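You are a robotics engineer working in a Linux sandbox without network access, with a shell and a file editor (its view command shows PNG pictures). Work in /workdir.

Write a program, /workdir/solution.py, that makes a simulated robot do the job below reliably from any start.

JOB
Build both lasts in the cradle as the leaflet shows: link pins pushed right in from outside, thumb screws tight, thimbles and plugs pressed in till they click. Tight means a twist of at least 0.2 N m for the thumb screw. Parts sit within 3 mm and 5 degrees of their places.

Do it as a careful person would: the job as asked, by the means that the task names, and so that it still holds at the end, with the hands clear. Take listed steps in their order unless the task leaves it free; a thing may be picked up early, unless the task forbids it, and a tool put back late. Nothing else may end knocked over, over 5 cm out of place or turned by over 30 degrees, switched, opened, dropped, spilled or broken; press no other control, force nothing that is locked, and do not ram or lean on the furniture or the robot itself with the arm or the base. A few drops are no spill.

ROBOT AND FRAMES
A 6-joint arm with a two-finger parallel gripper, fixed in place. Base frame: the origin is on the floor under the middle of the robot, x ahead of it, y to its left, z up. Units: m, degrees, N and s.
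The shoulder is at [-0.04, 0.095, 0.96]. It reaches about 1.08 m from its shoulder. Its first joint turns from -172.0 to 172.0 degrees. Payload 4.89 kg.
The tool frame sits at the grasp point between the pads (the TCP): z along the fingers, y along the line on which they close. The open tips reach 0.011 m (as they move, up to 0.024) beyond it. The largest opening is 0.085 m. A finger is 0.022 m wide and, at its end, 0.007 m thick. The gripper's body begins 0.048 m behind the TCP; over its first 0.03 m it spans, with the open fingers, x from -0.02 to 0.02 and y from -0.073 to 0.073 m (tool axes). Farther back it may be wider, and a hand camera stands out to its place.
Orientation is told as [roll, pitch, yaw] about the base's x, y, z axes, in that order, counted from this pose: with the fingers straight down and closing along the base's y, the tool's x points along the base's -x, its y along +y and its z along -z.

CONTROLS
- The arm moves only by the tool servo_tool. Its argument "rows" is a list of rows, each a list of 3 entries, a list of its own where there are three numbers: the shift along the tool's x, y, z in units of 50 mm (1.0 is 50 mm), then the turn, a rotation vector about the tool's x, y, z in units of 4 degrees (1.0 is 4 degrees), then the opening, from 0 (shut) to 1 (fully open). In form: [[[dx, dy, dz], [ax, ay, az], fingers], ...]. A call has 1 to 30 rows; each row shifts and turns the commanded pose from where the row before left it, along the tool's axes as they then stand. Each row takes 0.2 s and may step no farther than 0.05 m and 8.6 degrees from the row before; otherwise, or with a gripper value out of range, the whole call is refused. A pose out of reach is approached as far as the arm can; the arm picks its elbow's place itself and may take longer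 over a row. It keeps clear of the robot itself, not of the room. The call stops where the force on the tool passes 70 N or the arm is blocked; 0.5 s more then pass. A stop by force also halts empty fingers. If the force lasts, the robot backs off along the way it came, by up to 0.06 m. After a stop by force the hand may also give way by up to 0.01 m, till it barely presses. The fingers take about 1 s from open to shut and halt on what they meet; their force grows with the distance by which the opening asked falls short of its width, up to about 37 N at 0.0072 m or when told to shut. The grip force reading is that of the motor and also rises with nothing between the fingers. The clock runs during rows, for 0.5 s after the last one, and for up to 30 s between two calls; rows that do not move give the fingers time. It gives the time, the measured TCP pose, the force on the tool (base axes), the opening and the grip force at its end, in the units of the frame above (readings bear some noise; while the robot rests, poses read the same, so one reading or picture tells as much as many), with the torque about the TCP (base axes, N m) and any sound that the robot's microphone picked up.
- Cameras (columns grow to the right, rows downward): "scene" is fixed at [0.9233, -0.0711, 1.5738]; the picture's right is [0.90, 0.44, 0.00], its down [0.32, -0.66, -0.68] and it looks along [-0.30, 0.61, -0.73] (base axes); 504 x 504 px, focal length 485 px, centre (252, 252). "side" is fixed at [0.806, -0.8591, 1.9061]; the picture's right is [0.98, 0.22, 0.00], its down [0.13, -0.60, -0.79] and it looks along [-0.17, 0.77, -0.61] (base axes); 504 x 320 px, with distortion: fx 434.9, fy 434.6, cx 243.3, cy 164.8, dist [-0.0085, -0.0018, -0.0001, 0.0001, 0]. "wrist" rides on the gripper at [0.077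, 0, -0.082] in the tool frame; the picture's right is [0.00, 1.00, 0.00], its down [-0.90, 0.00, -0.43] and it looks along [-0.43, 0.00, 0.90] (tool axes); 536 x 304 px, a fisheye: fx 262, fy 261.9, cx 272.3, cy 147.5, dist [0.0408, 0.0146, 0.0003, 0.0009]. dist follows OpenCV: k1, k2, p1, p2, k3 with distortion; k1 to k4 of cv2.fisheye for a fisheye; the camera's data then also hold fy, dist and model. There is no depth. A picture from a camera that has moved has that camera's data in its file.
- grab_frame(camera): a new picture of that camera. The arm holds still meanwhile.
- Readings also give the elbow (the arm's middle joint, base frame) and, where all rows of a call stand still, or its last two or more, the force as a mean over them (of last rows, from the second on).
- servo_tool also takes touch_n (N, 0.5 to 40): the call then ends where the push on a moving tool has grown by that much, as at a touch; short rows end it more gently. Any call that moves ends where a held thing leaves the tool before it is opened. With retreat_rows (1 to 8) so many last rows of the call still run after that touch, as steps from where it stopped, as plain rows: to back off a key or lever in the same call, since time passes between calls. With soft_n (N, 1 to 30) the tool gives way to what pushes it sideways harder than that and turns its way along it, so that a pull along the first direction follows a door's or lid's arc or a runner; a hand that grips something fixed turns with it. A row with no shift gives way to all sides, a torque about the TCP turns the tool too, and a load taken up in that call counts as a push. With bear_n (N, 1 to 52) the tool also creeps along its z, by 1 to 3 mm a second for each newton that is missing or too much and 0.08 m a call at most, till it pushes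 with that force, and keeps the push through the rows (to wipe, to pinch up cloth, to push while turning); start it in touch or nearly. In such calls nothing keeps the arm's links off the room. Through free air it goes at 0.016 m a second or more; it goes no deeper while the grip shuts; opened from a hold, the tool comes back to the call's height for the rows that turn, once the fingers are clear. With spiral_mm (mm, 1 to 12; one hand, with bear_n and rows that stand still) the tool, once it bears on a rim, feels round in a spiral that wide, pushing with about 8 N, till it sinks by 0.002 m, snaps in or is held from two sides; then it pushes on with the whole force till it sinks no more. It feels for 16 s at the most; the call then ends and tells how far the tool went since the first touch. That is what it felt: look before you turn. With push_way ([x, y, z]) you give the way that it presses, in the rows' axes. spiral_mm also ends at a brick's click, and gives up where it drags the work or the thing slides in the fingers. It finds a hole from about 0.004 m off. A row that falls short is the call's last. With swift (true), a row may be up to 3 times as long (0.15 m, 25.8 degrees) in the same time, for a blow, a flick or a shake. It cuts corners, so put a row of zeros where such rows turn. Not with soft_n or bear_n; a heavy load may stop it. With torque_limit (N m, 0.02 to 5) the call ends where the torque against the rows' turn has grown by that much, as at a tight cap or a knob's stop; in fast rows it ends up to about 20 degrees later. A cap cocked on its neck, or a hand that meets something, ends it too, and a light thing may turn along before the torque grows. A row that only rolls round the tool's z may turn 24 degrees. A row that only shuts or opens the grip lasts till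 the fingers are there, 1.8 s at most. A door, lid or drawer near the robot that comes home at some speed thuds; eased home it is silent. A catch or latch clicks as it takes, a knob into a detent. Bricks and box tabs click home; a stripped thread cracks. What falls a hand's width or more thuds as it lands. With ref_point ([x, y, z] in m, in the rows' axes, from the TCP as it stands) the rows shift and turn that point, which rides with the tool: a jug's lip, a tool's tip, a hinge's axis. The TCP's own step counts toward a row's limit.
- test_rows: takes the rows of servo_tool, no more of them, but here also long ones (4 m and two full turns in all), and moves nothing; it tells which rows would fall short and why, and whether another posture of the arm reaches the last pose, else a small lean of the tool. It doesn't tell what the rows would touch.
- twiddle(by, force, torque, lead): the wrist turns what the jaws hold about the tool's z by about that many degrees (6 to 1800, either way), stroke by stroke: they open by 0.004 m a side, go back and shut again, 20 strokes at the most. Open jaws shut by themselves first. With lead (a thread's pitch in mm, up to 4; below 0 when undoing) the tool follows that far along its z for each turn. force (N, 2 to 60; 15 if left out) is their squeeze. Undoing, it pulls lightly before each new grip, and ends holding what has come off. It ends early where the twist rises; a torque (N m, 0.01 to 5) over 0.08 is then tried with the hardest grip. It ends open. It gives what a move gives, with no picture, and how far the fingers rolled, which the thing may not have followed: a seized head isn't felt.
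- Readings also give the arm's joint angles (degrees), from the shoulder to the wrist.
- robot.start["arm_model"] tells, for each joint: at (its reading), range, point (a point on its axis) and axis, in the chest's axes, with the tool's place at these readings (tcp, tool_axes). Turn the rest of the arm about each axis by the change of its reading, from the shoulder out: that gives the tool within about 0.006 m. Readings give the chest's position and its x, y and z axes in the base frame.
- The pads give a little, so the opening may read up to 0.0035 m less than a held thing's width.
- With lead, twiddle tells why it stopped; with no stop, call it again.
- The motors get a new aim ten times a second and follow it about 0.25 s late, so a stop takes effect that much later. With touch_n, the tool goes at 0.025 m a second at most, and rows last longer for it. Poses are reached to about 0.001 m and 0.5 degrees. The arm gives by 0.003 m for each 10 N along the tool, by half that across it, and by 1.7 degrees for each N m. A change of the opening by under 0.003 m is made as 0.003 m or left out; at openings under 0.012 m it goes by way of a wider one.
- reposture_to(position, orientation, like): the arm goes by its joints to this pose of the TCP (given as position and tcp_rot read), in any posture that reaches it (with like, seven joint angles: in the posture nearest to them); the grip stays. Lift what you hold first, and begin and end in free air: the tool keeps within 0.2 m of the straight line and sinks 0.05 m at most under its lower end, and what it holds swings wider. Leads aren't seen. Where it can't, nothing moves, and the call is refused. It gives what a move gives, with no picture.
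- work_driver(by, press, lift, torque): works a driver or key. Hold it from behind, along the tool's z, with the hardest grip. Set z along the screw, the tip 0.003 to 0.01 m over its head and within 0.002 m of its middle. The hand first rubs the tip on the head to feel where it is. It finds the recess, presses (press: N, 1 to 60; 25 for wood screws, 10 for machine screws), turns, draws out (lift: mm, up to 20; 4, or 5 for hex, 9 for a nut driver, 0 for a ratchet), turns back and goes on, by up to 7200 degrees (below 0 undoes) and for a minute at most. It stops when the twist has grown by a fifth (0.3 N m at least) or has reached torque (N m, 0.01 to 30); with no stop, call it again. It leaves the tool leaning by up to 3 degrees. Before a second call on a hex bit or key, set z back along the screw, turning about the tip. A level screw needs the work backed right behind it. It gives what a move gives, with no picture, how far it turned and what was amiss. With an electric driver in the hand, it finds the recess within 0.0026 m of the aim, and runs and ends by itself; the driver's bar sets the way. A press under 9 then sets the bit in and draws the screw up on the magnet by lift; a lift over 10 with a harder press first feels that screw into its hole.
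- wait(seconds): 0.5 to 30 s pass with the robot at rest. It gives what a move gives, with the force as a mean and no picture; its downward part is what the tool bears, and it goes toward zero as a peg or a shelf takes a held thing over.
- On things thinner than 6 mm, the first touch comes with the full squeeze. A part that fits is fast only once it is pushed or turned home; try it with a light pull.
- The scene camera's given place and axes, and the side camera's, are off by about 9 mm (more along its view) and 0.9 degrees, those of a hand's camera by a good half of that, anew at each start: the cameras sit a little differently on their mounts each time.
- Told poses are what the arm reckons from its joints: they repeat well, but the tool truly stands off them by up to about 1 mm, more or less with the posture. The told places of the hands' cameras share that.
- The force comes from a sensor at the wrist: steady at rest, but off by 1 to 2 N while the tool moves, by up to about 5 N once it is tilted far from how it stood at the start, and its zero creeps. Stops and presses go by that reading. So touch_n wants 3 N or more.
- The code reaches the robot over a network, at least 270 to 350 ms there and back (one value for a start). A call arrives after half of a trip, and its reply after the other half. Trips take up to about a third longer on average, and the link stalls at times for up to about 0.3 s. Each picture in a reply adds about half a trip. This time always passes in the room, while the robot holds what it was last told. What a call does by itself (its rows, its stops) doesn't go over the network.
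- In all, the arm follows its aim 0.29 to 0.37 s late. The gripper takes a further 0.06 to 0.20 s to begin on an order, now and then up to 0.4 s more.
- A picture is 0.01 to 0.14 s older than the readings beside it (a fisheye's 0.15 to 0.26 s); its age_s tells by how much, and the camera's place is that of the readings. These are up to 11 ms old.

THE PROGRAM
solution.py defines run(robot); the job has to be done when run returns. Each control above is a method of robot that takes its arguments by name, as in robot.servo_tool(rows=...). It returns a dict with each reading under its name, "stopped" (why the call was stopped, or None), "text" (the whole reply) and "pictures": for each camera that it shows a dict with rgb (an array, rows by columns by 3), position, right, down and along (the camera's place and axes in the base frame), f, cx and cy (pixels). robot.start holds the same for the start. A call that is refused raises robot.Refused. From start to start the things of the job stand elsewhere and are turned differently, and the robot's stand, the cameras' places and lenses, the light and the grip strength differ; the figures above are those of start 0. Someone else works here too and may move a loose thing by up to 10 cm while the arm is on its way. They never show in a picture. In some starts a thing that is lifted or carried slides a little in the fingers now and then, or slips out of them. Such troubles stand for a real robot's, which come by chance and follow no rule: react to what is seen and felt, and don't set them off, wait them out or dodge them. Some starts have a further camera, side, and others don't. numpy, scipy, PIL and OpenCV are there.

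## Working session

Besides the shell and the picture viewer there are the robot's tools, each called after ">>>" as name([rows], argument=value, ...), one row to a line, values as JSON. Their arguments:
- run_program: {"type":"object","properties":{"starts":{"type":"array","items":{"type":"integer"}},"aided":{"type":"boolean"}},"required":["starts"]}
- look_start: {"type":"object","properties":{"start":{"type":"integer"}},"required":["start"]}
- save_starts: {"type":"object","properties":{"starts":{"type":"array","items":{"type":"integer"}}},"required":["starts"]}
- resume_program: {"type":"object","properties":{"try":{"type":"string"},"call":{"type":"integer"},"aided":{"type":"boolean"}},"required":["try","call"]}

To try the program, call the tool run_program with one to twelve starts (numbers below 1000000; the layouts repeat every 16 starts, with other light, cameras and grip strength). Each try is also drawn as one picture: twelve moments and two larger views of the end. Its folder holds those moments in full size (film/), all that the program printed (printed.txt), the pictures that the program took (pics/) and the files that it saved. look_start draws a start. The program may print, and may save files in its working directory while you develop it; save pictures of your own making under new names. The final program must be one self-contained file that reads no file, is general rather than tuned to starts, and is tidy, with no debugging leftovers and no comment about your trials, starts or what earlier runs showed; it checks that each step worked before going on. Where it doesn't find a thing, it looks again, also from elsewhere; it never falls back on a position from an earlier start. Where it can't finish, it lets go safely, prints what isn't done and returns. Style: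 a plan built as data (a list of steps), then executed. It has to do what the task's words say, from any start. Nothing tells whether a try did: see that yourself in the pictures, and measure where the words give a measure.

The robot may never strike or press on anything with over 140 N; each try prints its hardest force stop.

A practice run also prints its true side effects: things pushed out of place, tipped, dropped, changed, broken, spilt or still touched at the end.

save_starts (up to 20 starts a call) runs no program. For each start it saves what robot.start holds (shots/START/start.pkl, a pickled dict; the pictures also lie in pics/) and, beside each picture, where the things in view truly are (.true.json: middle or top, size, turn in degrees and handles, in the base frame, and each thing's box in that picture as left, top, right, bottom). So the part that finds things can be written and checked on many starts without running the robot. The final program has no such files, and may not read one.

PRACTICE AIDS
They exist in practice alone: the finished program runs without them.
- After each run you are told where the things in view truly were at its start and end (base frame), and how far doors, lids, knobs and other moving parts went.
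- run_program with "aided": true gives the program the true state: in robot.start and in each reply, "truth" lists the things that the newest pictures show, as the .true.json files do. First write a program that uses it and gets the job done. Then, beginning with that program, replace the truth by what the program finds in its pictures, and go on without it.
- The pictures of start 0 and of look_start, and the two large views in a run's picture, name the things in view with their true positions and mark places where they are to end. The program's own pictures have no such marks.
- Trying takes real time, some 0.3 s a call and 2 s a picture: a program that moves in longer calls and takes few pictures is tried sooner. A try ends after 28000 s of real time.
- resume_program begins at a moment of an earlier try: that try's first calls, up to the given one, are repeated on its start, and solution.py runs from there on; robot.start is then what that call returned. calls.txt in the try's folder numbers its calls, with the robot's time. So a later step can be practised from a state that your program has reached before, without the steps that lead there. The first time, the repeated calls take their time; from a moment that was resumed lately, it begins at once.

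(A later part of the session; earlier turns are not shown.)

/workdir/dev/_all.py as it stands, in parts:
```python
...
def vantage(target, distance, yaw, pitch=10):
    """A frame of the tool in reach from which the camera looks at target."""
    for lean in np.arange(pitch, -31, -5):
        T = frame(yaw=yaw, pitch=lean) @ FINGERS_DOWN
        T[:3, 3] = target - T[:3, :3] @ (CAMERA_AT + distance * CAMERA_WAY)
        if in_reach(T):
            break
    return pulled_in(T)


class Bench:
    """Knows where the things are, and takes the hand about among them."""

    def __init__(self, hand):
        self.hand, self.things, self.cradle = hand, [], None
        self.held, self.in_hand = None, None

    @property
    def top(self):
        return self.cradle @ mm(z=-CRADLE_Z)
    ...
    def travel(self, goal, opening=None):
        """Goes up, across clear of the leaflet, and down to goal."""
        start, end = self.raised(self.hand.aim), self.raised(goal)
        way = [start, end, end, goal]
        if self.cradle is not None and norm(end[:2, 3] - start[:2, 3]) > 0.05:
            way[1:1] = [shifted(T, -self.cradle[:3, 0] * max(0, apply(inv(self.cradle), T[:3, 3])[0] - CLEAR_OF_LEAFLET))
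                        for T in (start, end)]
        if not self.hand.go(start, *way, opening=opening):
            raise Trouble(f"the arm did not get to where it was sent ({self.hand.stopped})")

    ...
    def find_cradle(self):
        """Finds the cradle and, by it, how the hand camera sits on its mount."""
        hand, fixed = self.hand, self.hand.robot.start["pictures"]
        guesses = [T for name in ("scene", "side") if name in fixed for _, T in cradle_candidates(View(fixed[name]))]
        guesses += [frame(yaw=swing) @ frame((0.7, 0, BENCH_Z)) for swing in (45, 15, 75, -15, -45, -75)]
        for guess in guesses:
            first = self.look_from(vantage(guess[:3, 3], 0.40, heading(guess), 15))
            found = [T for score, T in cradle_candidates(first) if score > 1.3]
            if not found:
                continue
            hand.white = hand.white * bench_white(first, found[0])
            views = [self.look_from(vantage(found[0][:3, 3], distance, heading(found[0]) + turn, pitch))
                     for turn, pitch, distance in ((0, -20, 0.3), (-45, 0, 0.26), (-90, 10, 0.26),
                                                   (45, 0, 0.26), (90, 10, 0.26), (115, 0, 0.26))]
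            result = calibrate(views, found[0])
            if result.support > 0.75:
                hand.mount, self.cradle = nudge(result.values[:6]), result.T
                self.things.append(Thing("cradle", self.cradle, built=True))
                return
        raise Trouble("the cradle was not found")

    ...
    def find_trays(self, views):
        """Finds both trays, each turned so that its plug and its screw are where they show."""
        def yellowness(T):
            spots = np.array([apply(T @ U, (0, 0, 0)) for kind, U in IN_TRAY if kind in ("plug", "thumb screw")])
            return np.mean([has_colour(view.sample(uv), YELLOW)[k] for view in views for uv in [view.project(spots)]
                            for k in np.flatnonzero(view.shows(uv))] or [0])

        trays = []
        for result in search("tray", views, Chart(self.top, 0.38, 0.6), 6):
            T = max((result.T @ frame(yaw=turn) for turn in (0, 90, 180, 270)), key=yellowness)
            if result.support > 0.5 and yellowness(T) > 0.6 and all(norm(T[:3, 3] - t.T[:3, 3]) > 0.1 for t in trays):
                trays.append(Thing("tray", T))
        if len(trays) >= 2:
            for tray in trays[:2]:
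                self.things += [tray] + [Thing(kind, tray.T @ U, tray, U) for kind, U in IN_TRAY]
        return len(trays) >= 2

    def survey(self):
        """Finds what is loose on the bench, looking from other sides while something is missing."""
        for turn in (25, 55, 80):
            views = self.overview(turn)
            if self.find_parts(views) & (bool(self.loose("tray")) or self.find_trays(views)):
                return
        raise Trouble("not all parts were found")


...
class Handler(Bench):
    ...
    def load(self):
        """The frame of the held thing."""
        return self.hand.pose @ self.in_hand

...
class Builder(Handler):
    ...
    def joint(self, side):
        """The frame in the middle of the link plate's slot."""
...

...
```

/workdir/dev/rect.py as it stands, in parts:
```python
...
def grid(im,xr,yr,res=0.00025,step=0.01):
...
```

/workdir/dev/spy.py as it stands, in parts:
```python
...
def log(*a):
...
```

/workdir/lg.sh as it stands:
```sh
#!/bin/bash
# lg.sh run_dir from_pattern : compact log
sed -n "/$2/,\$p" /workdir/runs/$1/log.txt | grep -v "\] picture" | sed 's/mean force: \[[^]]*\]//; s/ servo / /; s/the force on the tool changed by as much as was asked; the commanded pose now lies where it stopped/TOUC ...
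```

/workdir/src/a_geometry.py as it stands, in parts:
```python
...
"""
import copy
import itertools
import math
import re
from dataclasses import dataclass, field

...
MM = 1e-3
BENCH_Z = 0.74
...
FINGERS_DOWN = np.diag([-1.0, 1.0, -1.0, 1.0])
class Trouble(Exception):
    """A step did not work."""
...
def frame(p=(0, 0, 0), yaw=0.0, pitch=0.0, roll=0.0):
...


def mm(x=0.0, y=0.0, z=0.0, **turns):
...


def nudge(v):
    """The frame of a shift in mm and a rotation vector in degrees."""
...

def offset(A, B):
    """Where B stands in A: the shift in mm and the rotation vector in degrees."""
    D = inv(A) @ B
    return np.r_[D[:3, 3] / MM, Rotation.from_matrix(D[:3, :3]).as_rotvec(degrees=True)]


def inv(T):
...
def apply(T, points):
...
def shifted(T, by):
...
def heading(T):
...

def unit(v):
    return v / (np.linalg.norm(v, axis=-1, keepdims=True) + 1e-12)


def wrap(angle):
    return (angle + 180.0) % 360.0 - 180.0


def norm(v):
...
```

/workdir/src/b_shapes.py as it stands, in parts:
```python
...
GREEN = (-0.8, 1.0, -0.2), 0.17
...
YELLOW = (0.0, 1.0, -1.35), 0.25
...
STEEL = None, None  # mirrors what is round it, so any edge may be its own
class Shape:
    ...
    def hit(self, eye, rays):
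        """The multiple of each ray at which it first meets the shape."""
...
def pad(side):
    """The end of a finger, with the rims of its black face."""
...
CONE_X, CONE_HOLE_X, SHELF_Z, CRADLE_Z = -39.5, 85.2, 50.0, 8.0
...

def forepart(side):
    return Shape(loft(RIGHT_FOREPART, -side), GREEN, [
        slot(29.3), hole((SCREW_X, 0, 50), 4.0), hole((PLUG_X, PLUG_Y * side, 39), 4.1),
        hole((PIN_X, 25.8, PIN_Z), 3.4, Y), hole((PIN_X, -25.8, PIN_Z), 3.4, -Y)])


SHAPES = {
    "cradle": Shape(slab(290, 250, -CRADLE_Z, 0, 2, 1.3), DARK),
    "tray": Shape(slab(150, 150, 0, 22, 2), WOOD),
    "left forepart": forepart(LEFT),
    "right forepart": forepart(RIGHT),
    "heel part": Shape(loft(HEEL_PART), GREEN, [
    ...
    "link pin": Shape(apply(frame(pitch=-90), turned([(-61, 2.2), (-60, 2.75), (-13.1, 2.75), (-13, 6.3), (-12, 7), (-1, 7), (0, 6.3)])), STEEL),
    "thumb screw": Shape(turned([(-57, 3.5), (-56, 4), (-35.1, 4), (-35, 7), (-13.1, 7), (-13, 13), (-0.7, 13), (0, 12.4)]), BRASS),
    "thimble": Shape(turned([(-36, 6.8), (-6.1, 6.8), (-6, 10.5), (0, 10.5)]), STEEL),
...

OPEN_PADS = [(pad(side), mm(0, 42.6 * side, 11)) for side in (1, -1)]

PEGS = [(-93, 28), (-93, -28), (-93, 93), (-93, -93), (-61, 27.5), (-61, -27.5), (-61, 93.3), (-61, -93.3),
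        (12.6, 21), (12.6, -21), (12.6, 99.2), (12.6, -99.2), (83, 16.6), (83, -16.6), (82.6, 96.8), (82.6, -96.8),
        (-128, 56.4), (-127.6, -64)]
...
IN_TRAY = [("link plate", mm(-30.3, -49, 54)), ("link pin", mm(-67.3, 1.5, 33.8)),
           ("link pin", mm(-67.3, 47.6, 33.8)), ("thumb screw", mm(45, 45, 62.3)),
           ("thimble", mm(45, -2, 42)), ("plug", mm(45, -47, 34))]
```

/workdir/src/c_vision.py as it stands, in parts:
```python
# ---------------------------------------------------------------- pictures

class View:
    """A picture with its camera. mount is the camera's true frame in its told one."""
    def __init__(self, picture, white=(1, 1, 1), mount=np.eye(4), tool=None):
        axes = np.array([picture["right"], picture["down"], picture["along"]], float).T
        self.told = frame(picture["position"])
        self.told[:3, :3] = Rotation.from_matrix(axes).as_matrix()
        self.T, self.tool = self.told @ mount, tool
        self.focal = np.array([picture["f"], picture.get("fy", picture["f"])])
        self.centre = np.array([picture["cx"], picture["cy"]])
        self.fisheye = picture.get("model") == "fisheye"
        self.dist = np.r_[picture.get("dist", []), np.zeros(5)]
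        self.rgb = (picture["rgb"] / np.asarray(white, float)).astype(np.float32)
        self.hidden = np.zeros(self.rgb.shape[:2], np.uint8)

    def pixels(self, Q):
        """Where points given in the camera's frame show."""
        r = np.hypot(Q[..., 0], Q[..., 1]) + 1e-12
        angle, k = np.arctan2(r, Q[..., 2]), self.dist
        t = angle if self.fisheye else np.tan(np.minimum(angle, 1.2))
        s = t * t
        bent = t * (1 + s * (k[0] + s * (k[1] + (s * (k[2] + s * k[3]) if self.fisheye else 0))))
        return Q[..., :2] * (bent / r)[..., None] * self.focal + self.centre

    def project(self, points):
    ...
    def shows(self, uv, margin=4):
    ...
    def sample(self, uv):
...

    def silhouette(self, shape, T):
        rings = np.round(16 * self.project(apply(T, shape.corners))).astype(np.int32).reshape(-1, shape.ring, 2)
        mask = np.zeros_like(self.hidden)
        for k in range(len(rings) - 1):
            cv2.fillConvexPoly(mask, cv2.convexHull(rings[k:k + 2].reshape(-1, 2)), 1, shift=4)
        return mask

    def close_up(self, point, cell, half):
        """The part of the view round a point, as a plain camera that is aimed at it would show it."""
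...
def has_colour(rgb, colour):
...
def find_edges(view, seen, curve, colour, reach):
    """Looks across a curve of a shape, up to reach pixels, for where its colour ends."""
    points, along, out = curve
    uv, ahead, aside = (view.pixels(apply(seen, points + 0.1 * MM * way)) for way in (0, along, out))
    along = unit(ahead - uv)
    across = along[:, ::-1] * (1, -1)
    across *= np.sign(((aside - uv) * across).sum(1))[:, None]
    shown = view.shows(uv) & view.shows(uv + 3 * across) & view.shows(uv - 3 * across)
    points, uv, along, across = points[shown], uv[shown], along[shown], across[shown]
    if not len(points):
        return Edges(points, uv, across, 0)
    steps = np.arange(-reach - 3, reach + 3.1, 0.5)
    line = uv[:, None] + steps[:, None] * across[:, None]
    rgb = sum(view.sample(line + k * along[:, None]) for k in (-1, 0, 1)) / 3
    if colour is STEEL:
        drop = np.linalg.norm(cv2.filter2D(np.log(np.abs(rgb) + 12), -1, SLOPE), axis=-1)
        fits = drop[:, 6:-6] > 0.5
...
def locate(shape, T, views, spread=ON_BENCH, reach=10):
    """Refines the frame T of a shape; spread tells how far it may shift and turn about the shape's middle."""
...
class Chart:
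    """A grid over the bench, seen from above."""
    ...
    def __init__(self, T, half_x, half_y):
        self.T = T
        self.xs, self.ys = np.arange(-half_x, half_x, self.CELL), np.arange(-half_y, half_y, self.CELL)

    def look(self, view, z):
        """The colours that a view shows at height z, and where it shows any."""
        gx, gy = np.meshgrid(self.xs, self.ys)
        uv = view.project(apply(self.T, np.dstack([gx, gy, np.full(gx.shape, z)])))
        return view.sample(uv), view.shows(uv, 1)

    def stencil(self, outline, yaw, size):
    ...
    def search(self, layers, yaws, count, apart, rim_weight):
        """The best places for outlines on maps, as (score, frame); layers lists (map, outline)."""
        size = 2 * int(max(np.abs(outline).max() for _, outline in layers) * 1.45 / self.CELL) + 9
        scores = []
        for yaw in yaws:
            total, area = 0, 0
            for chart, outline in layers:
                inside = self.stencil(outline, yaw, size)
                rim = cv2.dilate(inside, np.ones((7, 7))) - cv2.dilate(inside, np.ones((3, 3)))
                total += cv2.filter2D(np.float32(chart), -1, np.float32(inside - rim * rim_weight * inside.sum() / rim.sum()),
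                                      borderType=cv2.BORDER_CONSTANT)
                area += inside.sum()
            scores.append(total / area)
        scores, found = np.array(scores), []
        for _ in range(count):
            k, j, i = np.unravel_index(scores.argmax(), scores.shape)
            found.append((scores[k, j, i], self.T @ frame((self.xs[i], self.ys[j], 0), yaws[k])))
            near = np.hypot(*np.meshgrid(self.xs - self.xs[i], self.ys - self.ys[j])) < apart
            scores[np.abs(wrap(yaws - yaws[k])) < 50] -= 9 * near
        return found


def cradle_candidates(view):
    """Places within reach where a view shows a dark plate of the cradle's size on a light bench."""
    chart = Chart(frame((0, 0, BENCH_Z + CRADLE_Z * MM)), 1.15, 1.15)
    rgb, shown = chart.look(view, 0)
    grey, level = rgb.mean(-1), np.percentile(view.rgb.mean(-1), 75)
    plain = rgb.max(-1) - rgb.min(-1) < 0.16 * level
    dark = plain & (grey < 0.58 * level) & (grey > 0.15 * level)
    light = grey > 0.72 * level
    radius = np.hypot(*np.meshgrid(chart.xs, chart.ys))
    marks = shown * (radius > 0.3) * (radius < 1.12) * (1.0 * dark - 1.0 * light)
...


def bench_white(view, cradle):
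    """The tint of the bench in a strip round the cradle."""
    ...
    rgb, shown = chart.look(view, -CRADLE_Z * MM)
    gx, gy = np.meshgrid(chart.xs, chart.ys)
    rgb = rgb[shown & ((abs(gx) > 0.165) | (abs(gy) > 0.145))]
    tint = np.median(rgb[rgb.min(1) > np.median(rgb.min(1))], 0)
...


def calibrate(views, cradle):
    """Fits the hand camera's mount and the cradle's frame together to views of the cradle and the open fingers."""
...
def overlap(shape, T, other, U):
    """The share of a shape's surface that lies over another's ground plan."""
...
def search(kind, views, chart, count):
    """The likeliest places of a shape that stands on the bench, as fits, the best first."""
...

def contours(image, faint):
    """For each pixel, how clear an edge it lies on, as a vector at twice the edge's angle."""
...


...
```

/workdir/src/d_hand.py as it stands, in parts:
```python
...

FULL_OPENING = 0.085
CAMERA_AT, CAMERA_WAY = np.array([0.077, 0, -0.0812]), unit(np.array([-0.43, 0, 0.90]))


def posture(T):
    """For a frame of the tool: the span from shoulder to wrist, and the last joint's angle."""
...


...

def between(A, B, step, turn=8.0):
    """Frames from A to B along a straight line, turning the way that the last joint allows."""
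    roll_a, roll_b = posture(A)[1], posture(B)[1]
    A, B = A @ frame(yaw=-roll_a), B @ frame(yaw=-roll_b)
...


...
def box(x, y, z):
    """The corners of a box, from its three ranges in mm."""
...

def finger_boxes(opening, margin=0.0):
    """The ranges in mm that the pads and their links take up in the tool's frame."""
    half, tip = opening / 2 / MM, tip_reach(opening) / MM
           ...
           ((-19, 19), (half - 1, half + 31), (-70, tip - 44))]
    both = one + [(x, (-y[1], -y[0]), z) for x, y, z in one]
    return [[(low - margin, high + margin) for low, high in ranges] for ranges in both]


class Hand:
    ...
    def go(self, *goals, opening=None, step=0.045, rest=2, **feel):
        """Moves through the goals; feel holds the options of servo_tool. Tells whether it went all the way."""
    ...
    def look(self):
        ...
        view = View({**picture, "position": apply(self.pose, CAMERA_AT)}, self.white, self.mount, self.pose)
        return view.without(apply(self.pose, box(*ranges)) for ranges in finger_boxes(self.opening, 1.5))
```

View /tmp/a.png

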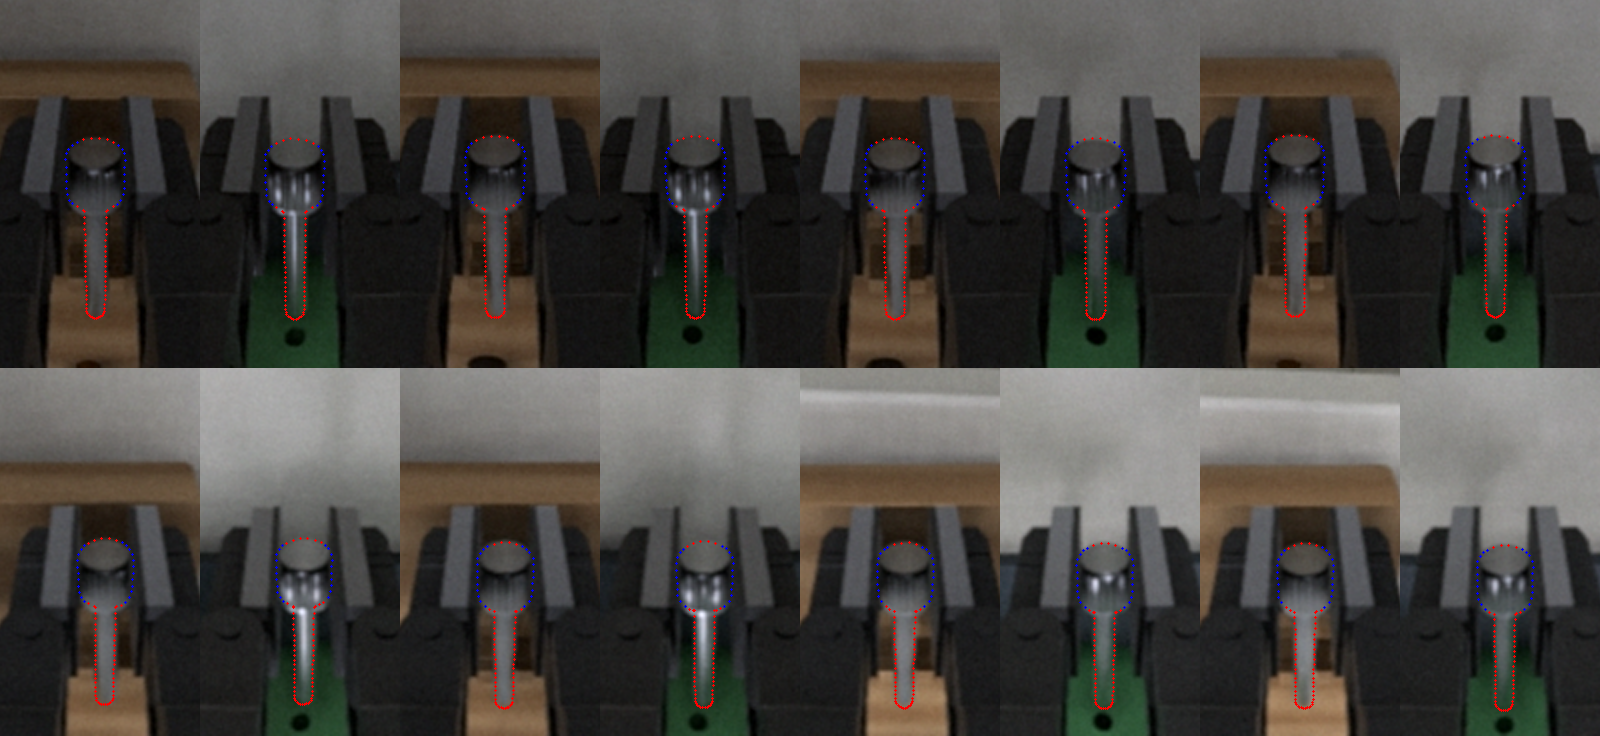

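```bash
cd /workdir; cp -r src src_v1; python - <<'E'
s=open('src/a_geometry.py').read()
s=s.replace('''def offset(A, B):''','''def spin(turn):
    """The frame of a rotation vector in degrees."""
    return nudge(np.r_[0, 0, 0, turn])


def offset(A, B):''')
s=s.replace('''def unit(v):''','''def angle(a, b):
    return np.degrees(np.arccos(np.clip((a * b).sum(-1), -1, 1)))


def unit(v):''')
s=s.replace('''def wrap(angle):
    return (angle + 180.0) % 360.0 - 180.0''','''def wrap(turn):
    return (turn + 180.0) % 360.0 - 180.0''')
s=s.replace("import copy\n","import copy\nimport functools\n").replace("from dataclasses import dataclass, field","from collections import Counter\nfrom dataclasses import dataclass")
open('src/a_geometry.py','w').write(s)

s=open('src/b_shapes.py').read()
s=s.replace('''OPEN_PADS =''','''WOODEN = ("left forepart", "right forepart", "heel part", "cone block")
ROUND = {"link pin": X, "thumb screw": Z, "thimble": Z, "plug": Z}
FLAT = ("cradle", "tray")
OPEN_PADS =''')
s=s.replace('''def forepart(side):''','''def forepart(side):''')
s+='''PARTS = Counter(WOODEN + ("heel part", "cone block") + 2 * tuple(kind for kind, _ in IN_TRAY))


@dataclass(eq=False)
class Thing:
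    kind: str
    T: np.ndarray
    tray: "Thing" = None
    in_tray: np.ndarray = None
    astray: bool = False  # neither in its tray nor upright on the bench
    built: bool = False
    side: int = 0

    @property
    def shape(self):
        return SHAPES[self.kind]

    @property
    def middle(self):
        return apply(self.T, self.shape.middle)

    @property
    def corners(self):
        return apply(self.T, self.shape.corners)


'''
s=s.replace('mm(45, -47, 34))]\n\nPARTS','mm(45, -47, 34))]\nPARTS')
open('src/b_shapes.py','w').write(s)

s=open('src/c_vision.py').read()
s=s.replace('''        self.hidden = np.zeros(self.rgb.shape[:2], np.uint8)
''','''        self.hidden, self.blockers = np.zeros(self.rgb.shape[:2], np.uint8), []
''')
s=s.replace('''        angle, k = np.arctan2(r, Q[..., 2]), self.dist
        t = angle if self.fisheye else np.tan(np.minimum(angle, 1.2))''','''        t, k = np.arctan2(r, Q[..., 2]), self.dist
        t = t if self.fisheye else np.tan(np.minimum(t, 1.2))''')
s=s.replace('''    def silhouette(self, shape, T):''','''    def behind(self, things):
        """The view, less what these things stand in front of."""
        twin = copy.copy(self)
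        twin.blockers = [(thing.shape, inv(thing.T) @ self.T) for thing in things]
        return twin

    def sees(self, Q):
        """Whether the way to points given in the camera's frame is free."""
        free = np.ones(len(Q), bool)
        for shape, camera in self.blockers:
            free &= shape.hit(camera[:3, 3], Q @ camera[:3, :3].T) > 0.995
        return free

    def silhouette(self, shape, T):''')
s=s.replace('''view.shows(uv - 3 * across)
''','''view.shows(uv - 3 * across) & view.sees(apply(seen, points))
''')
s=s.replace('''        self.xs, self.ys = np.arange(-half_x, half_x, self.CELL), np.arange(-half_y, half_y, self.CELL)

    def look(self, view, z):
        """The colours that a view shows at height z, and where it shows any."""
        gx, gy = np.meshgrid(self.xs, self.ys)
        uv = view.project(apply(self.T, np.dstack([gx, gy, np.full(gx.shape, z)])))
        return view.sample(uv), view.shows(uv, 1)
''','''        self.x, self.y = np.meshgrid(np.arange(-half_x, half_x, self.CELL), np.arange(-half_y, half_y, self.CELL))

    def points(self, z):
        return apply(self.T, np.dstack([self.x, self.y, z + np.zeros(self.x.shape)]))

    def cells(self, points):
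        """The rows and columns over which points lie."""
        at = np.round((apply(inv(self.T), points)[..., 1::-1] - (self.y[0, 0], self.x[0, 0])) / self.CELL).astype(int)
        return tuple(np.moveaxis(np.clip(at, 0, np.array(self.x.shape) - 1), -1, 0))

    def look(self, view, z):
        """The colours that a view shows at height z, and where it shows any."""
        uv = view.project(self.points(z))
        return view.sample(uv), view.shows(uv, 1)
''')
s=s.replace('''self.T @ frame((self.xs[i], self.ys[j], 0), yaws[k])))
            near = np.hypot(*np.meshgrid(self.xs - self.xs[i], self.ys - self.ys[j])) < apart''','''self.T @ frame((self.x[j, i], self.y[j, i], 0), yaws[k])))
            near = np.hypot(self.x - self.x[j, i], self.y - self.y[j, i]) < apart''')
s=s.replace("radius = np.hypot(*np.meshgrid(chart.xs, chart.ys))","radius = np.hypot(chart.x, chart.y)")
s=s.replace('''    gx, gy = np.meshgrid(chart.xs, chart.ys)
    rgb = rgb[shown & ((abs(gx) > 0.165) | (abs(gy) > 0.145))]''','''    rgb = rgb[shown & ((abs(chart.x) > 0.165) | (abs(chart.y) > 0.145))]''')
s=s[:s.index('def contours(')]
s+='''# ---------------------------------------------------------------- things that have fallen

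def contours(image, faint):
    """For each pixel, how clear an edge it lies on, as a vector at twice the edge's angle."""
    image = cv2.GaussianBlur(image, (0, 0), 0.7)
    gx, gy = (np.atleast_3d(cv2.Sobel(image, -1, *order, scale=0.125)) for order in ((1, 0), (0, 1)))
    xx, yy, xy = (gx * gx).sum(-1), (gy * gy).sum(-1), (gx * gy).sum(-1)
    return np.dstack([xx - yy, 2 * xy]) / (xx + yy + faint ** 2)[..., None]


def unexplained(view, colour, things):
    """What the known things do not account for in a view: two maps of edges, and one of a colour."""
    edges, tint = contours(np.log(np.abs(view.rgb) + 12), 0.06), np.zeros(view.hidden.shape)
    if colour is STEEL:
        edges[has_colour(cv2.blur(view.rgb, (2, 2)), GREEN)] = 0
    else:
        tint += 2 * has_colour(view.rgb, colour) - 1
    for thing in things:
        mask = view.silhouette(thing.shape, thing.T)
        wide, core = (grow(mask, np.ones((3, 3))) > 0 for grow in (cv2.dilate, cv2.erode))
        alike = (thing.kind in WOODEN) == (colour is GREEN) and thing.kind not in FLAT
        edges[wide if alike else wide & ~core] *= 0.3
        if thing.kind not in FLAT:
            tint[wide & (alike | (tint < 0))] = 0
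    return np.float32(np.dstack([edges, tint]) * (cv2.dilate(view.hidden, np.ones((5, 5))) == 0)[..., None])


def oddness(points, views, colour, things):
    """How much of what the known things do not account for the views show at a grid of points."""
    total, seen = 0, 0
    for view in views:
        signs, uv = unexplained(view, colour, things), view.project(points)
        odd = signs[..., 0] ** 2 + signs[..., 1] ** 2 if colour is STEEL else np.maximum(signs[..., 2], 0)
        weight = view.shows(uv) / np.linalg.norm(points - view.T[:3, 3], axis=-1) ** 2
        total, seen = total + weight * cv2.remap(cv2.blur(odd, (3, 3)), np.float32(uv), None, cv2.INTER_LINEAR), seen + weight
    return total / (seen + 1)


def attitudes(kind):
    """Turns of a shape, evenly spread, that differ in its looks."""
    if kind in ROUND:
        axis, count, rolls = ROUND[kind], 450, [0]
    elif kind in WOODEN:
        axis, count, rolls = Z, 110, range(0, 360, 20)
    else:
        axis, count, rolls = Y, 240, range(0, 180, 12)
    return [frame(yaw=137.508 * k, pitch=math.degrees(math.acos(1 - (2 * k + 1) / count))) @ frame(yaw=roll) @ spin(90 * np.cross(axis, Z))
            for k in range(count // 2 if axis is Y else count) for roll in rolls]


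def guesses(kind, point, views, things, turns):
    """For each turn of a shape its likeliest frame near a point, as (score, frame), the best first."""
    shape = SHAPES[kind]
    cell, half = max(shape.radius / 20, 0.9 * MM), 22
    slack = int(max(0.8 * shape.radius, 0.022) / cell)
    shifts = np.mgrid[(slice(-slack, slack + 1),) * 3].reshape(3, -1).T * cell
    shifts = shifts[np.linalg.norm(shifts, axis=1) < slack * cell]
    sights = []
    for view in views:
        wide = view.close_up(point, cell, half + slack + 3)
        column, row = np.round(wide.project(point + shifts) - half).astype(int).T
        sights.append((view.close_up(point, cell, half), unexplained(wide, shape.colour, things), row * (2 * slack + 7) + column))
    found = []
    for turn in turns:
        T, scores = frame(point) @ turn @ frame(-shape.middle), 0
        for small, signs, at in sights:
            mask = np.float32(small.silhouette(shape, T))
            rim = contours(mask, 0.2)
            pattern = np.dstack([rim / np.hypot(*rim.T).sum(), mask / mask.sum()])
            scores = scores + cv2.matchTemplate(signs, pattern, cv2.TM_CCORR).ravel()[at] / len(sights)
        scores[shifts[:, 2] + apply(T, shape.corners)[:, 2].min() < BENCH_Z - 3 * cell] = -1
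        found.append((scores.max(), shifted(T, shifts[scores.argmax()])))
    return sorted(found, key=lambda pair: -pair[0])


def levelled(shape, T):
    """T, laid exactly on one of the shape's flat sides if it nearly lies so."""
    up = T[:3, np.abs(T[2, :3]).argmax()]
    up = up * np.sign(up[2])
    if angle(up, Z) > 4.5:
        return T
    middle = apply(T, shape.middle)
    return frame(middle) @ spin(angle(up, Z) * unit(np.cross(up, Z))) @ frame(-middle) @ T


def fit_lying(kind, frames, views, things):
    """The best of the fits that start from some frames, with the shape free to lie in any way."""
    shape, middle = SHAPES[kind], apply(frames[0], SHAPES[kind].middle)
    near = [thing for thing in things if norm(thing.middle - middle) < thing.shape.radius + 0.1]
    views = [view.behind(near) for view in views]
    if kind == "link plate":
        frames = frames + [T @ mm(z=-44, roll=180) for T in frames]
    fits = [locate(shape, T, views, (5, 5, 5, 10, 10, 10), 10 if kind in WOODEN else 4) for T in frames]
    best = max(fits, key=lambda result: result.count * result.support ** 2)
    best.T = best.T if kind in ROUND else levelled(shape, best.T)
    return best


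'''
open('src/c_vision.py','w').write(s)

s=open('src/d_hand.py').read()
a=s.index('def posture(T):'); b=s.index('def between(')
s=s[:a]+'''def wrist_axes(T):
    """For a frame of the tool: the wrist's middle, and the ways into it from the two joints before it."""
    wrist = T[:3, 3] - 0.242 * T[:3, 2]
    x, y = wrist[:2] - SHOULDER[:2]
    swing = math.atan2(y, x) - math.asin(min(1, 0.1333 / math.hypot(x, y)))
    sideways = np.array([-math.sin(swing), math.cos(swing), 0])
    return wrist, unit(np.cross(T[:3, 2], sideways)), sideways


def wrist_joints(T):
    wrist, link, sideways = wrist_axes(T)
    return np.array([wrist, wrist - 0.0997 * link, wrist - 0.0997 * link - 0.1333 * sideways])


def span(T):
    """How far the arm has to stretch."""
    return norm(wrist_joints(T)[2] - SHOULDER)


def last_joint(T):
    link = wrist_axes(T)[1]
    return math.degrees(math.atan2(link @ T[:3, 1], -link @ T[:3, 0]))


def in_reach(T):
    return T[2, 2] < -0.45 and 0.25 < span(T) < 0.808 and abs(last_joint(T)) < 171


def pulled_in(T):
    """T, drawn towards the robot as far as the arm needs."""
    while span(T) > 0.803:
        T = shifted(T, -0.005 * unit(T[:3, 3] * (1, 1, 0)))
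    return T


'''+s[b:]
s=s.replace("FULL_OPENING = 0.085\n","FULL_OPENING, SHOULDER, WRIST_RADIUS = 0.085, np.array([0.06, 0, 0.96]), 0.068\n")
s=s.replace("roll_a, roll_b = posture(A)[1], posture(B)[1]","roll_a, roll_b = last_joint(A), last_joint(B)")
s=s.replace('''def finger_boxes(opening, margin=0.0):
    """The ranges in mm that the pads and their links take up in the tool's frame."""''','''def finger_boxes(opening):
    """The ranges in mm that the pads and their links take up in the tool's frame."""''')
s=s.replace('''    both = one + [(x, (-y[1], -y[0]), z) for x, y, z in one]
    return [[(low - margin, high + margin) for low, high in ranges] for ranges in both]
''','''    return np.array(one + [(x, (-y[1], -y[0]), z) for x, y, z in one])


BODY = np.array([((-20, 20), (-30, 30), (-70, -48)), ((-42, 42), (-45, 45), (-200, -64)), ((40, 106), (-22, 22), (-130, -72))])


def within(points, boxes, margin):
    """Whether a point comes within a margin of one of the boxes, all in mm."""
    low, high = boxes[..., 0] - margin, boxes[..., 1] + margin
    points = points[((points > low.min(0)) & (points < high.max(0))).all(1), None]
    return ((points > low) & (points < high)).all(2).any()
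''')
s=s.replace("box(*ranges)) for ranges in finger_boxes(self.opening, 1.5))","box(*ranges)) for ranges in finger_boxes(self.opening) + (-1.5, 1.5))")
open('src/d_hand.py','w').write(s)
E
cat > src/e_bench.py <<'E'
# ---------------------------------------------------------------- getting about

CLEAR_HEIGHT = 0.13      # over the bench, for the empty hand
CARRY_HEIGHT = 0.014     # over whatever lies below, for a load: it can't fall far
CLEAR_OF_LEAFLET = 0.07  # in the cradle's x: the empty hand travels on the robot's side of this


def vantage(target, distance, yaw, pitch=10):
    """A frame of the tool in reach from which the camera looks at target."""
    for lean in np.arange(pitch, -31, -5):
        T = frame(yaw=yaw, pitch=lean) @ FINGERS_DOWN
        T[:3, 3] = target - T[:3, :3] @ (CAMERA_AT + distance * CAMERA_WAY)
        if in_reach(T):
            break
    return pulled_in(T)


def surroundings(x, y, leaflet_x):
    """The height over the bench that the leaflet and the neighbouring work may take up."""
    return np.maximum(np.clip((x - leaflet_x) / 0.55, 0, 0.4) * (abs(y) < 0.33), 0.16 * (abs(y) > 0.53))


class Obstacles:
    """Some things as they stand, for telling where the hand and its load have room."""

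    def __init__(self, top, things):
        self.top, self.chart = top, Chart(top, 0.38, 0.6)
        points = np.vstack([apply(thing.T, thing.shape.skin) for thing in things])
        self.points = points[points[:, 2] > top[2, 3] + 3 * MM]
        self.heights = np.zeros(self.chart.x.shape)
        np.maximum.at(self.heights, self.chart.cells(self.points), self.points[:, 2] - top[2, 3])
        self.relief = np.maximum(cv2.dilate(self.heights, np.ones((5, 5))), surroundings(self.chart.x, self.chart.y, 0.15))

    def headroom(self, points):
        """How far the lowest of each set of points is over what lies below it or close beside it."""
        return (points[..., 2] - self.top[2, 3] - self.relief[self.chart.cells(points)]).min(-1)

    def admit(self, T, *openings):
        """Whether the arm reaches T and touches nothing there, with the fingers at these openings in mm."""
        if not in_reach(T):
            return False
        boxes = np.vstack([BODY] + [finger_boxes(opening * MM) for opening in openings])
        corners = apply(inv(self.top) @ T, [box(*ranges) for ranges in boxes])
        joints = wrist_joints(T)
        x, y, z = np.vstack([corners[1], corners[2], apply(inv(self.top), joints) + WRIST_RADIUS * unit(X - Z)]).T
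        if corners[..., 2].min() < 0.8 * MM or (z < surroundings(x, y, 0.19) + 0.02).any():
            return False
        if any(np.linalg.norm(self.points - joint, axis=1).min() < WRIST_RADIUS for joint in joints if joint[2] < BENCH_Z + 0.22):
            return False
        boxes[..., 2, 1] -= 1.2
        return not within(apply(inv(T), self.points) / MM, boxes, 2.0)


class Bench:
    """Knows where the things are, and takes the hand about among them."""

    def __init__(self, hand):
        self.hand, self.things, self.cradle = hand, [], None
        self.held, self.in_hand = None, None

    @property
    def top(self):
        return self.cradle @ mm(z=-CRADLE_Z)

    @property
    def load(self):
        """The frame of the held thing."""
        return self.hand.pose @ self.in_hand

    def loose(self, kind):
        return [thing for thing in self.things if thing.kind == kind and not thing.built]

    def others(self, thing):
        return [other for other in self.things if other is not thing]

    def obstacles(self, but=None):
        return Obstacles(self.top, self.others(but))

    def move(self, *goals, **options):
        if not self.hand.go(*goals, **options):
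            raise Trouble(f"the arm did not get to where it was sent ({self.hand.stopped})")

    def raised(self, T):
        """T, lifted till the empty hand passes over the things on the bench."""
        level = max([BENCH_Z + CLEAR_HEIGHT] + [thing.corners[:, 2].max() + 0.02 for thing in self.things])
        lowest = min(apply(T, box((-11, 11), (-50, 50), (24,)))[:, 2].min(), wrist_joints(T)[:, 2].min() - WRIST_RADIUS)
        return pulled_in(shifted(T, Z * max(0, level - lowest)))

    def travel(self, goal, opening=None):
        """Takes the empty hand up, across clear of the leaflet, and down to goal."""
        start, end = self.raised(self.hand.aim), self.raised(goal)
        way = [start, end, end, goal]
        if self.cradle is not None and norm(offset(start, end)) > 50:
            way[1:1] = [shifted(T, -self.cradle[:3, 0] * max(0, apply(inv(self.cradle), T[:3, 3])[0] - CLEAR_OF_LEAFLET))
                        for T in (start, end)]
        self.move(start, *way, opening=opening)

    def look_from(self, T):
        self.travel(T, FULL_OPENING)
        return self.hand.look()

    def carry(self, T):
        """Takes the held thing to T by the lowest of some arcs, keeping close over the things below."""
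        start, goal, room = self.hand.aim, T @ inv(self.in_hand), self.obstacles(self.held)
        hull = [np.mgrid[tuple(slice(low, high, 1j * math.ceil(1.5 + (high - low) / 22)) for low, high in ranges)]
                for ranges in np.vstack([finger_boxes(self.hand.opening), BODY])]
        hull = np.vstack([grid.reshape(3, -1).T * MM for grid in hull] + [apply(self.in_hand, self.held.shape.skin[::2])])
        path = [start] + between(start, goal, 0.016, 6)
        ball = WRIST_RADIUS * np.array([-Z, X - Z, -X - Z, Y - Z, -Y - Z])
        points = np.array([np.vstack([apply(U, hull), *(wrist_joints(U)[:, None] + ball)]) for U in path])
        lowest = np.array([apply(U @ self.in_hand, self.held.shape.corners)[:, 2].min() for U in path]) - self.top[2, 3]
        length, bulge = norm(goal[:2, 3] - start[:2, 3]), np.sin(np.linspace(0, np.pi, len(path)))
        arcs = []
        for a, b in itertools.product(np.linspace(-0.45, 0.45, 7), repeat=2):
            shifts = np.outer(bulge, length * np.array([a, b, 0]))
            lifts = np.pad(CARRY_HEIGHT - room.headroom(points + shifts[:, None]), 1, "edge")
            shifts[:, 2] = np.max([lifts[:-2] + lowest - np.roll(lowest, 0), lifts[1:-1], lifts[2:]], 0)
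            arc = [shifted(U, by) for U, by in zip(path, shifts)]
            brink = max(0, -0.14 - apply(inv(self.top), [U[:3, 3] for U in arc])[:, 0].min())
            cost = np.mean(lowest + shifts[:, 2]) + 0.05 * math.hypot(a, b) + brink + any(span(U) > 0.806 for U in arc)
            arcs.append((cost, arc))
        arc = [pulled_in(U) for U in min(arcs, key=lambda pair: pair[0])[1]]
        self.move(arc[0], *arc, arc[-1], goal, step=0.022)


# ---------------------------------------------------------------- finding things

class Finder(Bench):
    """Finds the things on the bench."""

    def __init__(self, hand):
        super().__init__(hand)
        self.usual_edges, self.lost_at, self.lost_in = None, None, []

    def find_cradle(self):
        """Finds the cradle and, by it, how the hand camera sits on its mount."""
        hand, fixed = self.hand, self.hand.robot.start["pictures"]
        places = [T for name in ("scene", "side") if name in fixed for _, T in cradle_candidates(View(fixed[name]))]
        places += [frame(yaw=swing) @ frame((0.7, 0, BENCH_Z)) for swing in (45, 15, 75, -15, -45, -75)]
        for place in places:
            first = self.look_from(vantage(place[:3, 3], 0.40, heading(place), 15))
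            found = [T for score, T in cradle_candidates(first) if score > 1.3]
            if not found:
                continue
            hand.white = hand.white * bench_white(first, found[0])
            views = [self.look_from(vantage(found[0][:3, 3], distance, heading(found[0]) + turn, pitch))
                     for turn, pitch, distance in ((0, -20, 0.3), (-45, 0, 0.26), (-90, 10, 0.26),
                                                   (45, 0, 0.26), (90, 10, 0.26), (115, 0, 0.26))]
            result = calibrate(views, found[0])
            if result.support > 0.75:
                hand.mount, self.cradle = nudge(result.values[:6]), result.T
                self.things = [Thing("cradle", self.cradle)] + [Thing("peg", self.cradle @ mm(x, y)) for x, y in PEGS]
                return
        raise Trouble("the cradle was not found")

    def missing(self):
        return PARTS - Counter(thing.kind for thing in self.things)

    def find_parts(self, views):
        """Finds the wooden parts that stand upright on the bench."""
        self.things = [thing for thing in self.things if thing.built or thing.kind not in WOODEN]
        fits = [(result, kind) for kind in WOODEN if self.missing()[kind]
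                for result in search(kind, views, Chart(self.top, 0.38, 0.6), 12) if result.support > 0.6 and result.share > 0.9]
        for result, kind in sorted(fits, key=lambda pair: -pair[0].support):
            if self.missing()[kind] and all(overlap(SHAPES[kind], result.T, thing.shape, thing.T) < (0.05 if thing.kind in FLAT else 0.25)
                                            for thing in self.things if thing.kind in WOODEN + FLAT):
                self.things.append(Thing(kind, result.T))

    def place_tray(self, tray, T):
        tray.T = T
        for thing in self.things:
            if thing.tray is tray:
                thing.T = T @ thing.in_tray

    def find_trays(self, views):
        """Finds both trays, each turned so that its plug and its screw are where they show."""
        def yellowness(T):
            spots = np.array([apply(T @ U, (0, 0, 0)) for kind, U in IN_TRAY if kind in ("plug", "thumb screw")])
            return np.mean([has_colour(view.sample(uv), YELLOW)[k] for view in views for uv in [view.project(spots)]
                            for k in np.flatnonzero(view.shows(uv))] or [0])

        found = []
        for result in search("tray", views, Chart(self.top, 0.38, 0.6), 6):
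            if result.support > 0.5 and all(norm(result.T[:3, 3] - turns[0][:3, 3]) > 0.1 for turns in found):
                found.append([result.T @ frame(yaw=turn) for turn in (0, 90, 180, 270)])
        for tray in self.loose("tray") if found else ():
            T = min(itertools.chain(*found), key=lambda T: norm(offset(tray.T, T)))
            if norm(offset(tray.T, T)) < 130:
                self.place_tray(tray, T)
        stocked = [T for turns in found for T in [max(turns, key=yellowness)] if yellowness(T) > 0.6]
        if not self.loose("tray") and len(stocked) >= 2:
            for tray in (Thing("tray", T) for T in stocked[:2]):
                self.things += [tray] + [Thing(kind, tray.T @ U, tray, U) for kind, U in IN_TRAY]

    def views_of(self, point):
        """Close views of a point from all sides that the arm gets to."""
        room, wide = self.obstacles(), FULL_OPENING / MM
        stands = [self.raised(vantage(point, 0.22, heading(self.cradle) + yaw, pitch))
                  for yaw, pitch in ((-125, -5), (-65, -12), (0, -15), (0, 25), (65, -12), (125, -5))]
        return [self.look_from(T) for T in stands if room.admit(T, wide)]

    def examine(self, kind, point, things, hints=()):
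        """The frame of a thing that lies in any way near a point, or None."""
        views = self.views_of(point)
        if len(views) < 2:
            return None
        first = guesses(kind, point, views, things, attitudes(kind))
        point = apply(first[0][1], SHAPES[kind].middle)
        found = guesses(kind, point, views, things, [shifted(T, -T[:3, 3]) for _, T in first[:80]])
        likely = [T for score, T in found[:5] if score > (0.25 if SHAPES[kind].colour is STEEL else 0.35)] + list(hints)
        result = fit_lying(kind, likely, views, things) if likely else None
        return result.T if result and result.support > 0.55 and result.count > 60 else None

    def odd_places(self, kind, views):
        """The places where something shows that may be a thing of this kind, the likeliest first."""
        shape, room = SHAPES[kind], self.obstacles()
        chart, points = room.chart, room.chart.points(room.heights + 0.35 * shape.radius)
        odd = oddness(points, views, shape.colour, self.things)
        if shape.colour is STEEL:
            odd = np.maximum(odd - cv2.dilate(self.usual_edges, np.ones((3, 3))), 0)
        odd = cv2.GaussianBlur(odd * (abs(chart.x) < 0.26) * (abs(chart.y) < 0.53), (0, 0), 0.4 * shape.radius / chart.CELL)
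        if self.lost_at is not None:
            odd /= 1 + (np.linalg.norm((points - self.lost_at)[..., :2], axis=-1) / 0.15) ** 2
        for _ in range(3):
            point = points[np.unravel_index(odd.argmax(), odd.shape)]
            yield point
            odd[np.linalg.norm((points - point)[..., :2], axis=-1) < max(shape.radius, 0.025)] = 0

    def find_stray(self, kind, views):
        """Finds a thing that has fallen: into the seat that it was over, or anywhere else."""
        hints = [T for lost, T in self.lost_in if lost == kind]
        places = [(apply(hints[0], SHAPES[kind].middle), hints)] if hints else []
        for point, hints in places + [(point, ()) for point in self.odd_places(kind, views)]:
            T = self.examine(kind, point, self.things, hints)
            if T is not None:
                self.things.append(Thing(kind, T, astray=True))
                return

    def survey(self):
        """Finds what is loose on the bench, looking from other sides while something is missing."""
        for turn in (25, 55, 80):
            views = [self.look_from(vantage(apply(self.cradle, (x, y, 0)), 0.38, heading(self.cradle) + yaw))
                     for x, y, yaw in ((0, 0.3, turn), (0, 0.3, -turn), (-0.06, 0, 0), (0, -0.3, turn), (0, -0.3, -turn))]
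            self.find_trays(views)
            self.find_parts(views)
            if not self.loose("tray"):
                continue
            if self.usual_edges is None:
                room = self.obstacles()
                self.usual_edges = oddness(room.chart.points(room.heights + 0.01), views, STEEL, self.things)
            for kind in self.missing().elements():
                self.find_stray(kind, views)
            if not self.missing():
                self.lost_at, self.lost_in = None, []
                return
        raise Trouble("not found: " + ", ".join(self.missing()))


E
sed -i 's/np.max(\[lifts\[:-2\] + lowest - np.roll(lowest, 0), lifts\[1:-1\], lifts\[2:\]\], 0)/np.max([lifts[:-2], lifts[1:-1], lifts[2:]], 0)/' src/e_bench.py
```

```text
(no output)
```

```bash
cd /workdir; ./lg.sh 018_start9 "== STEP 2[2-9].*press ('plug', 1" 170 | head -8;  ./lg.sh 018_start9 "== STEP .*press ('thimble', 1" 170 | head -8; ./lg.sh 018_start9 "== STEP .*tighten (1" 250 | head -8; ./lg.sh 018_start9 "== END" 170
```

```text
== STEP 23 [376] press ('plug',1)
 [377] 1038s 7 p=[549.4,594.9,853.3] r=[-0.2,0.1,45.1] F=[2.1,-0.1,0.5] o=30.4 g=0.1 
 [378] 1040s 1 p=[549.4,594.9,853.4] r=[-0.2,0.1,45.1] F=[1.8,0.3,0.5] o=0.0 g=29.8 
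 [379] 1044s 15 {'touch_n': 28} p=[549.7,594.8,827.5] r=[-0.2,0.1,45.1] F=[1.2,0.0,1.1] o=0.0 g=29.7 
 [380] 1049s 22 {'touch_n': 28} p=[550.4,595.6,823.2] r=[-0.2,-0.2,45.1] F=[-0.3,-1.6,5.8] o=0.0 g=30.3 / heard: snap / row 22: TOUCH2
 [381] 1051s 4 p=[550.4,596.1,836.6] r=[0.2,0.0,45.1] F=[1.0,0.6,0.8] o=0.0 g=30.3 
 [382] 1053s 4 p=[550.4,596.1,836.7] r=[0.2,0.0,45.1] F=[1.5,0.6,0.9] o=0.0 g=29.8 
== STEP 24 [382] build_in ('plug',-1,'forepart')
== STEP 27 [414] press ('thimble',1)
 [415] 1131s 3 p=[429.9,479.7,902.9] r=[-0.2,0.0,43.6] F=[1.3,0.4,0.9] o=35.6 g=0.1 
 [416] 1133s 1 p=[429.9,479.7,902.9] r=[-0.2,0.0,43.6] F=[1.3,0.7,0.7] o=0.0 g=29.7 
 [417] 1137s 15 {'touch_n': 28} p=[429.7,479.0,876.9] r=[-0.2,0.0,43.6] F=[1.3,0.0,1.1] o=0.0 g=29.4 
 [418] 1142s 22 {'touch_n': 28} p=[429.9,479.3,873.1] r=[-0.1,0.0,43.6] F=[1.3,-0.2,1.8] o=0.0 g=29.8 heard: snap / row 19: TOUCH2
 [419] 1143s 4 p=[429.2,479.0,888.3] r=[0.2,-0.4,44.1] F=[1.7,-0.1,0.8] o=0.0 g=30.1 
== STEP 28 [419] build_in ('thimble',-1,'heel part')
 [420] 1148s 18 p=[734.3,171.0,896.0] r=[0.1,-0.1,47.7] F=[1.5,0.0,0.5] o=34.7 g=0.2 
== STEP 19 [338] tighten (1,)
 [339] 733s 7 p=[506.5,554.6,866.9] r=[0.0,0.0,43.9] F=[1.2,-0.2,0.2] o=37.3 g=0.0 
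 [340] 776s twidd 0 {'by': 600,'force': 15,'torque': 0.35,'lead': 1.25} p=[505.4,554.8,866.1] r=[0.8,-0.4,-15.9] F=[2.0,-0.3,0.3] o=38.3 g=0.0 / fingers rolled: 600.0 / strokes: 5
 [341] 779s 10 p=[506.5,554.7,866.1] r=[0.0,0.1,44.4] F=[2.1,0.0,0.4] o=38.3 g=0.0 
 [342] 821s twidd 0 {'by': 600,'force': 15,'torque': 0.35,'lead': 1.25} p=[505.8,554.8,864.7] r=[0.6,0.6,-15.1] F=[2.0,-0.2,0.4] o=38.3 g=0.1 / fingers rolled: 600.0 / strokes: 5
 [343] 824s 10 p=[505.7,554.4,863.8] r=[0.1,0.0,43.8] F=[1.6,-0.4,0.3] o=38.3 g=0.1 
 [344] 854s twidd 0 {'by': 600,'force': 15,'torque': 0.35,'lead': 1.25} p=[504.9,555.2,863.0] r=[0.0,0.1,-18.2] F=[1.6,-0.1,0.8] o=38.3 g=0.1 / fingers rolled: 277.0 / strokes: 4 / stopped: the twist at the wrist rose to the torque asked for
== STEP 20 [344] build_in ('thumb screw',-1,'forepart')
== END
 TRUTH left forepart [46.4 59.5 27.7] yaw 0 tilt 0
 TRUTH heel part [-77.4 61.4 46.7] yaw -1 tilt 0
 TRUTH cone block [-15.8 59.4 71.7] yaw 0 tilt 0
 TRUTH link plate [-29.3 60.1 43.7] yaw -1 tilt 0
 TRUTH link pin [-11.6 72.1 34.7] yaw -180 tilt 90
 TRUTH link pin [-47. 72.1 34.7] yaw -180 tilt 90
 TRUTH right forepart [ 47.3 -57.2 27.7] yaw 0 tilt 0
 TRUTH heel part [-75.8 -58.8 46.7] yaw 0 tilt 0
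 TRUTH cone block [-13.5 -60.1 71.7] yaw 1 tilt 0
 TRUTH link plate [-28.4 -59.4 43.7] yaw 0 tilt 0
 TRUTH link pin [-46. -70. 34.7] yaw 0 tilt 90
 TRUTH link pin [ -9.3 -71.4 34.7] yaw 1 tilt 90
 TRUTH thumb screw [17.4 60.2 71.7] yaw -117 tilt 0
 TRUTH steel thimble [-90.1 61.4 82.7] yaw -92 tilt 0
 TRUTH size plug [76.1 58.1 39.7] yaw -90 tilt 0
 TRUTH thumb screw [ 18.3 -59.3 71.7] yaw -111 tilt 0
```

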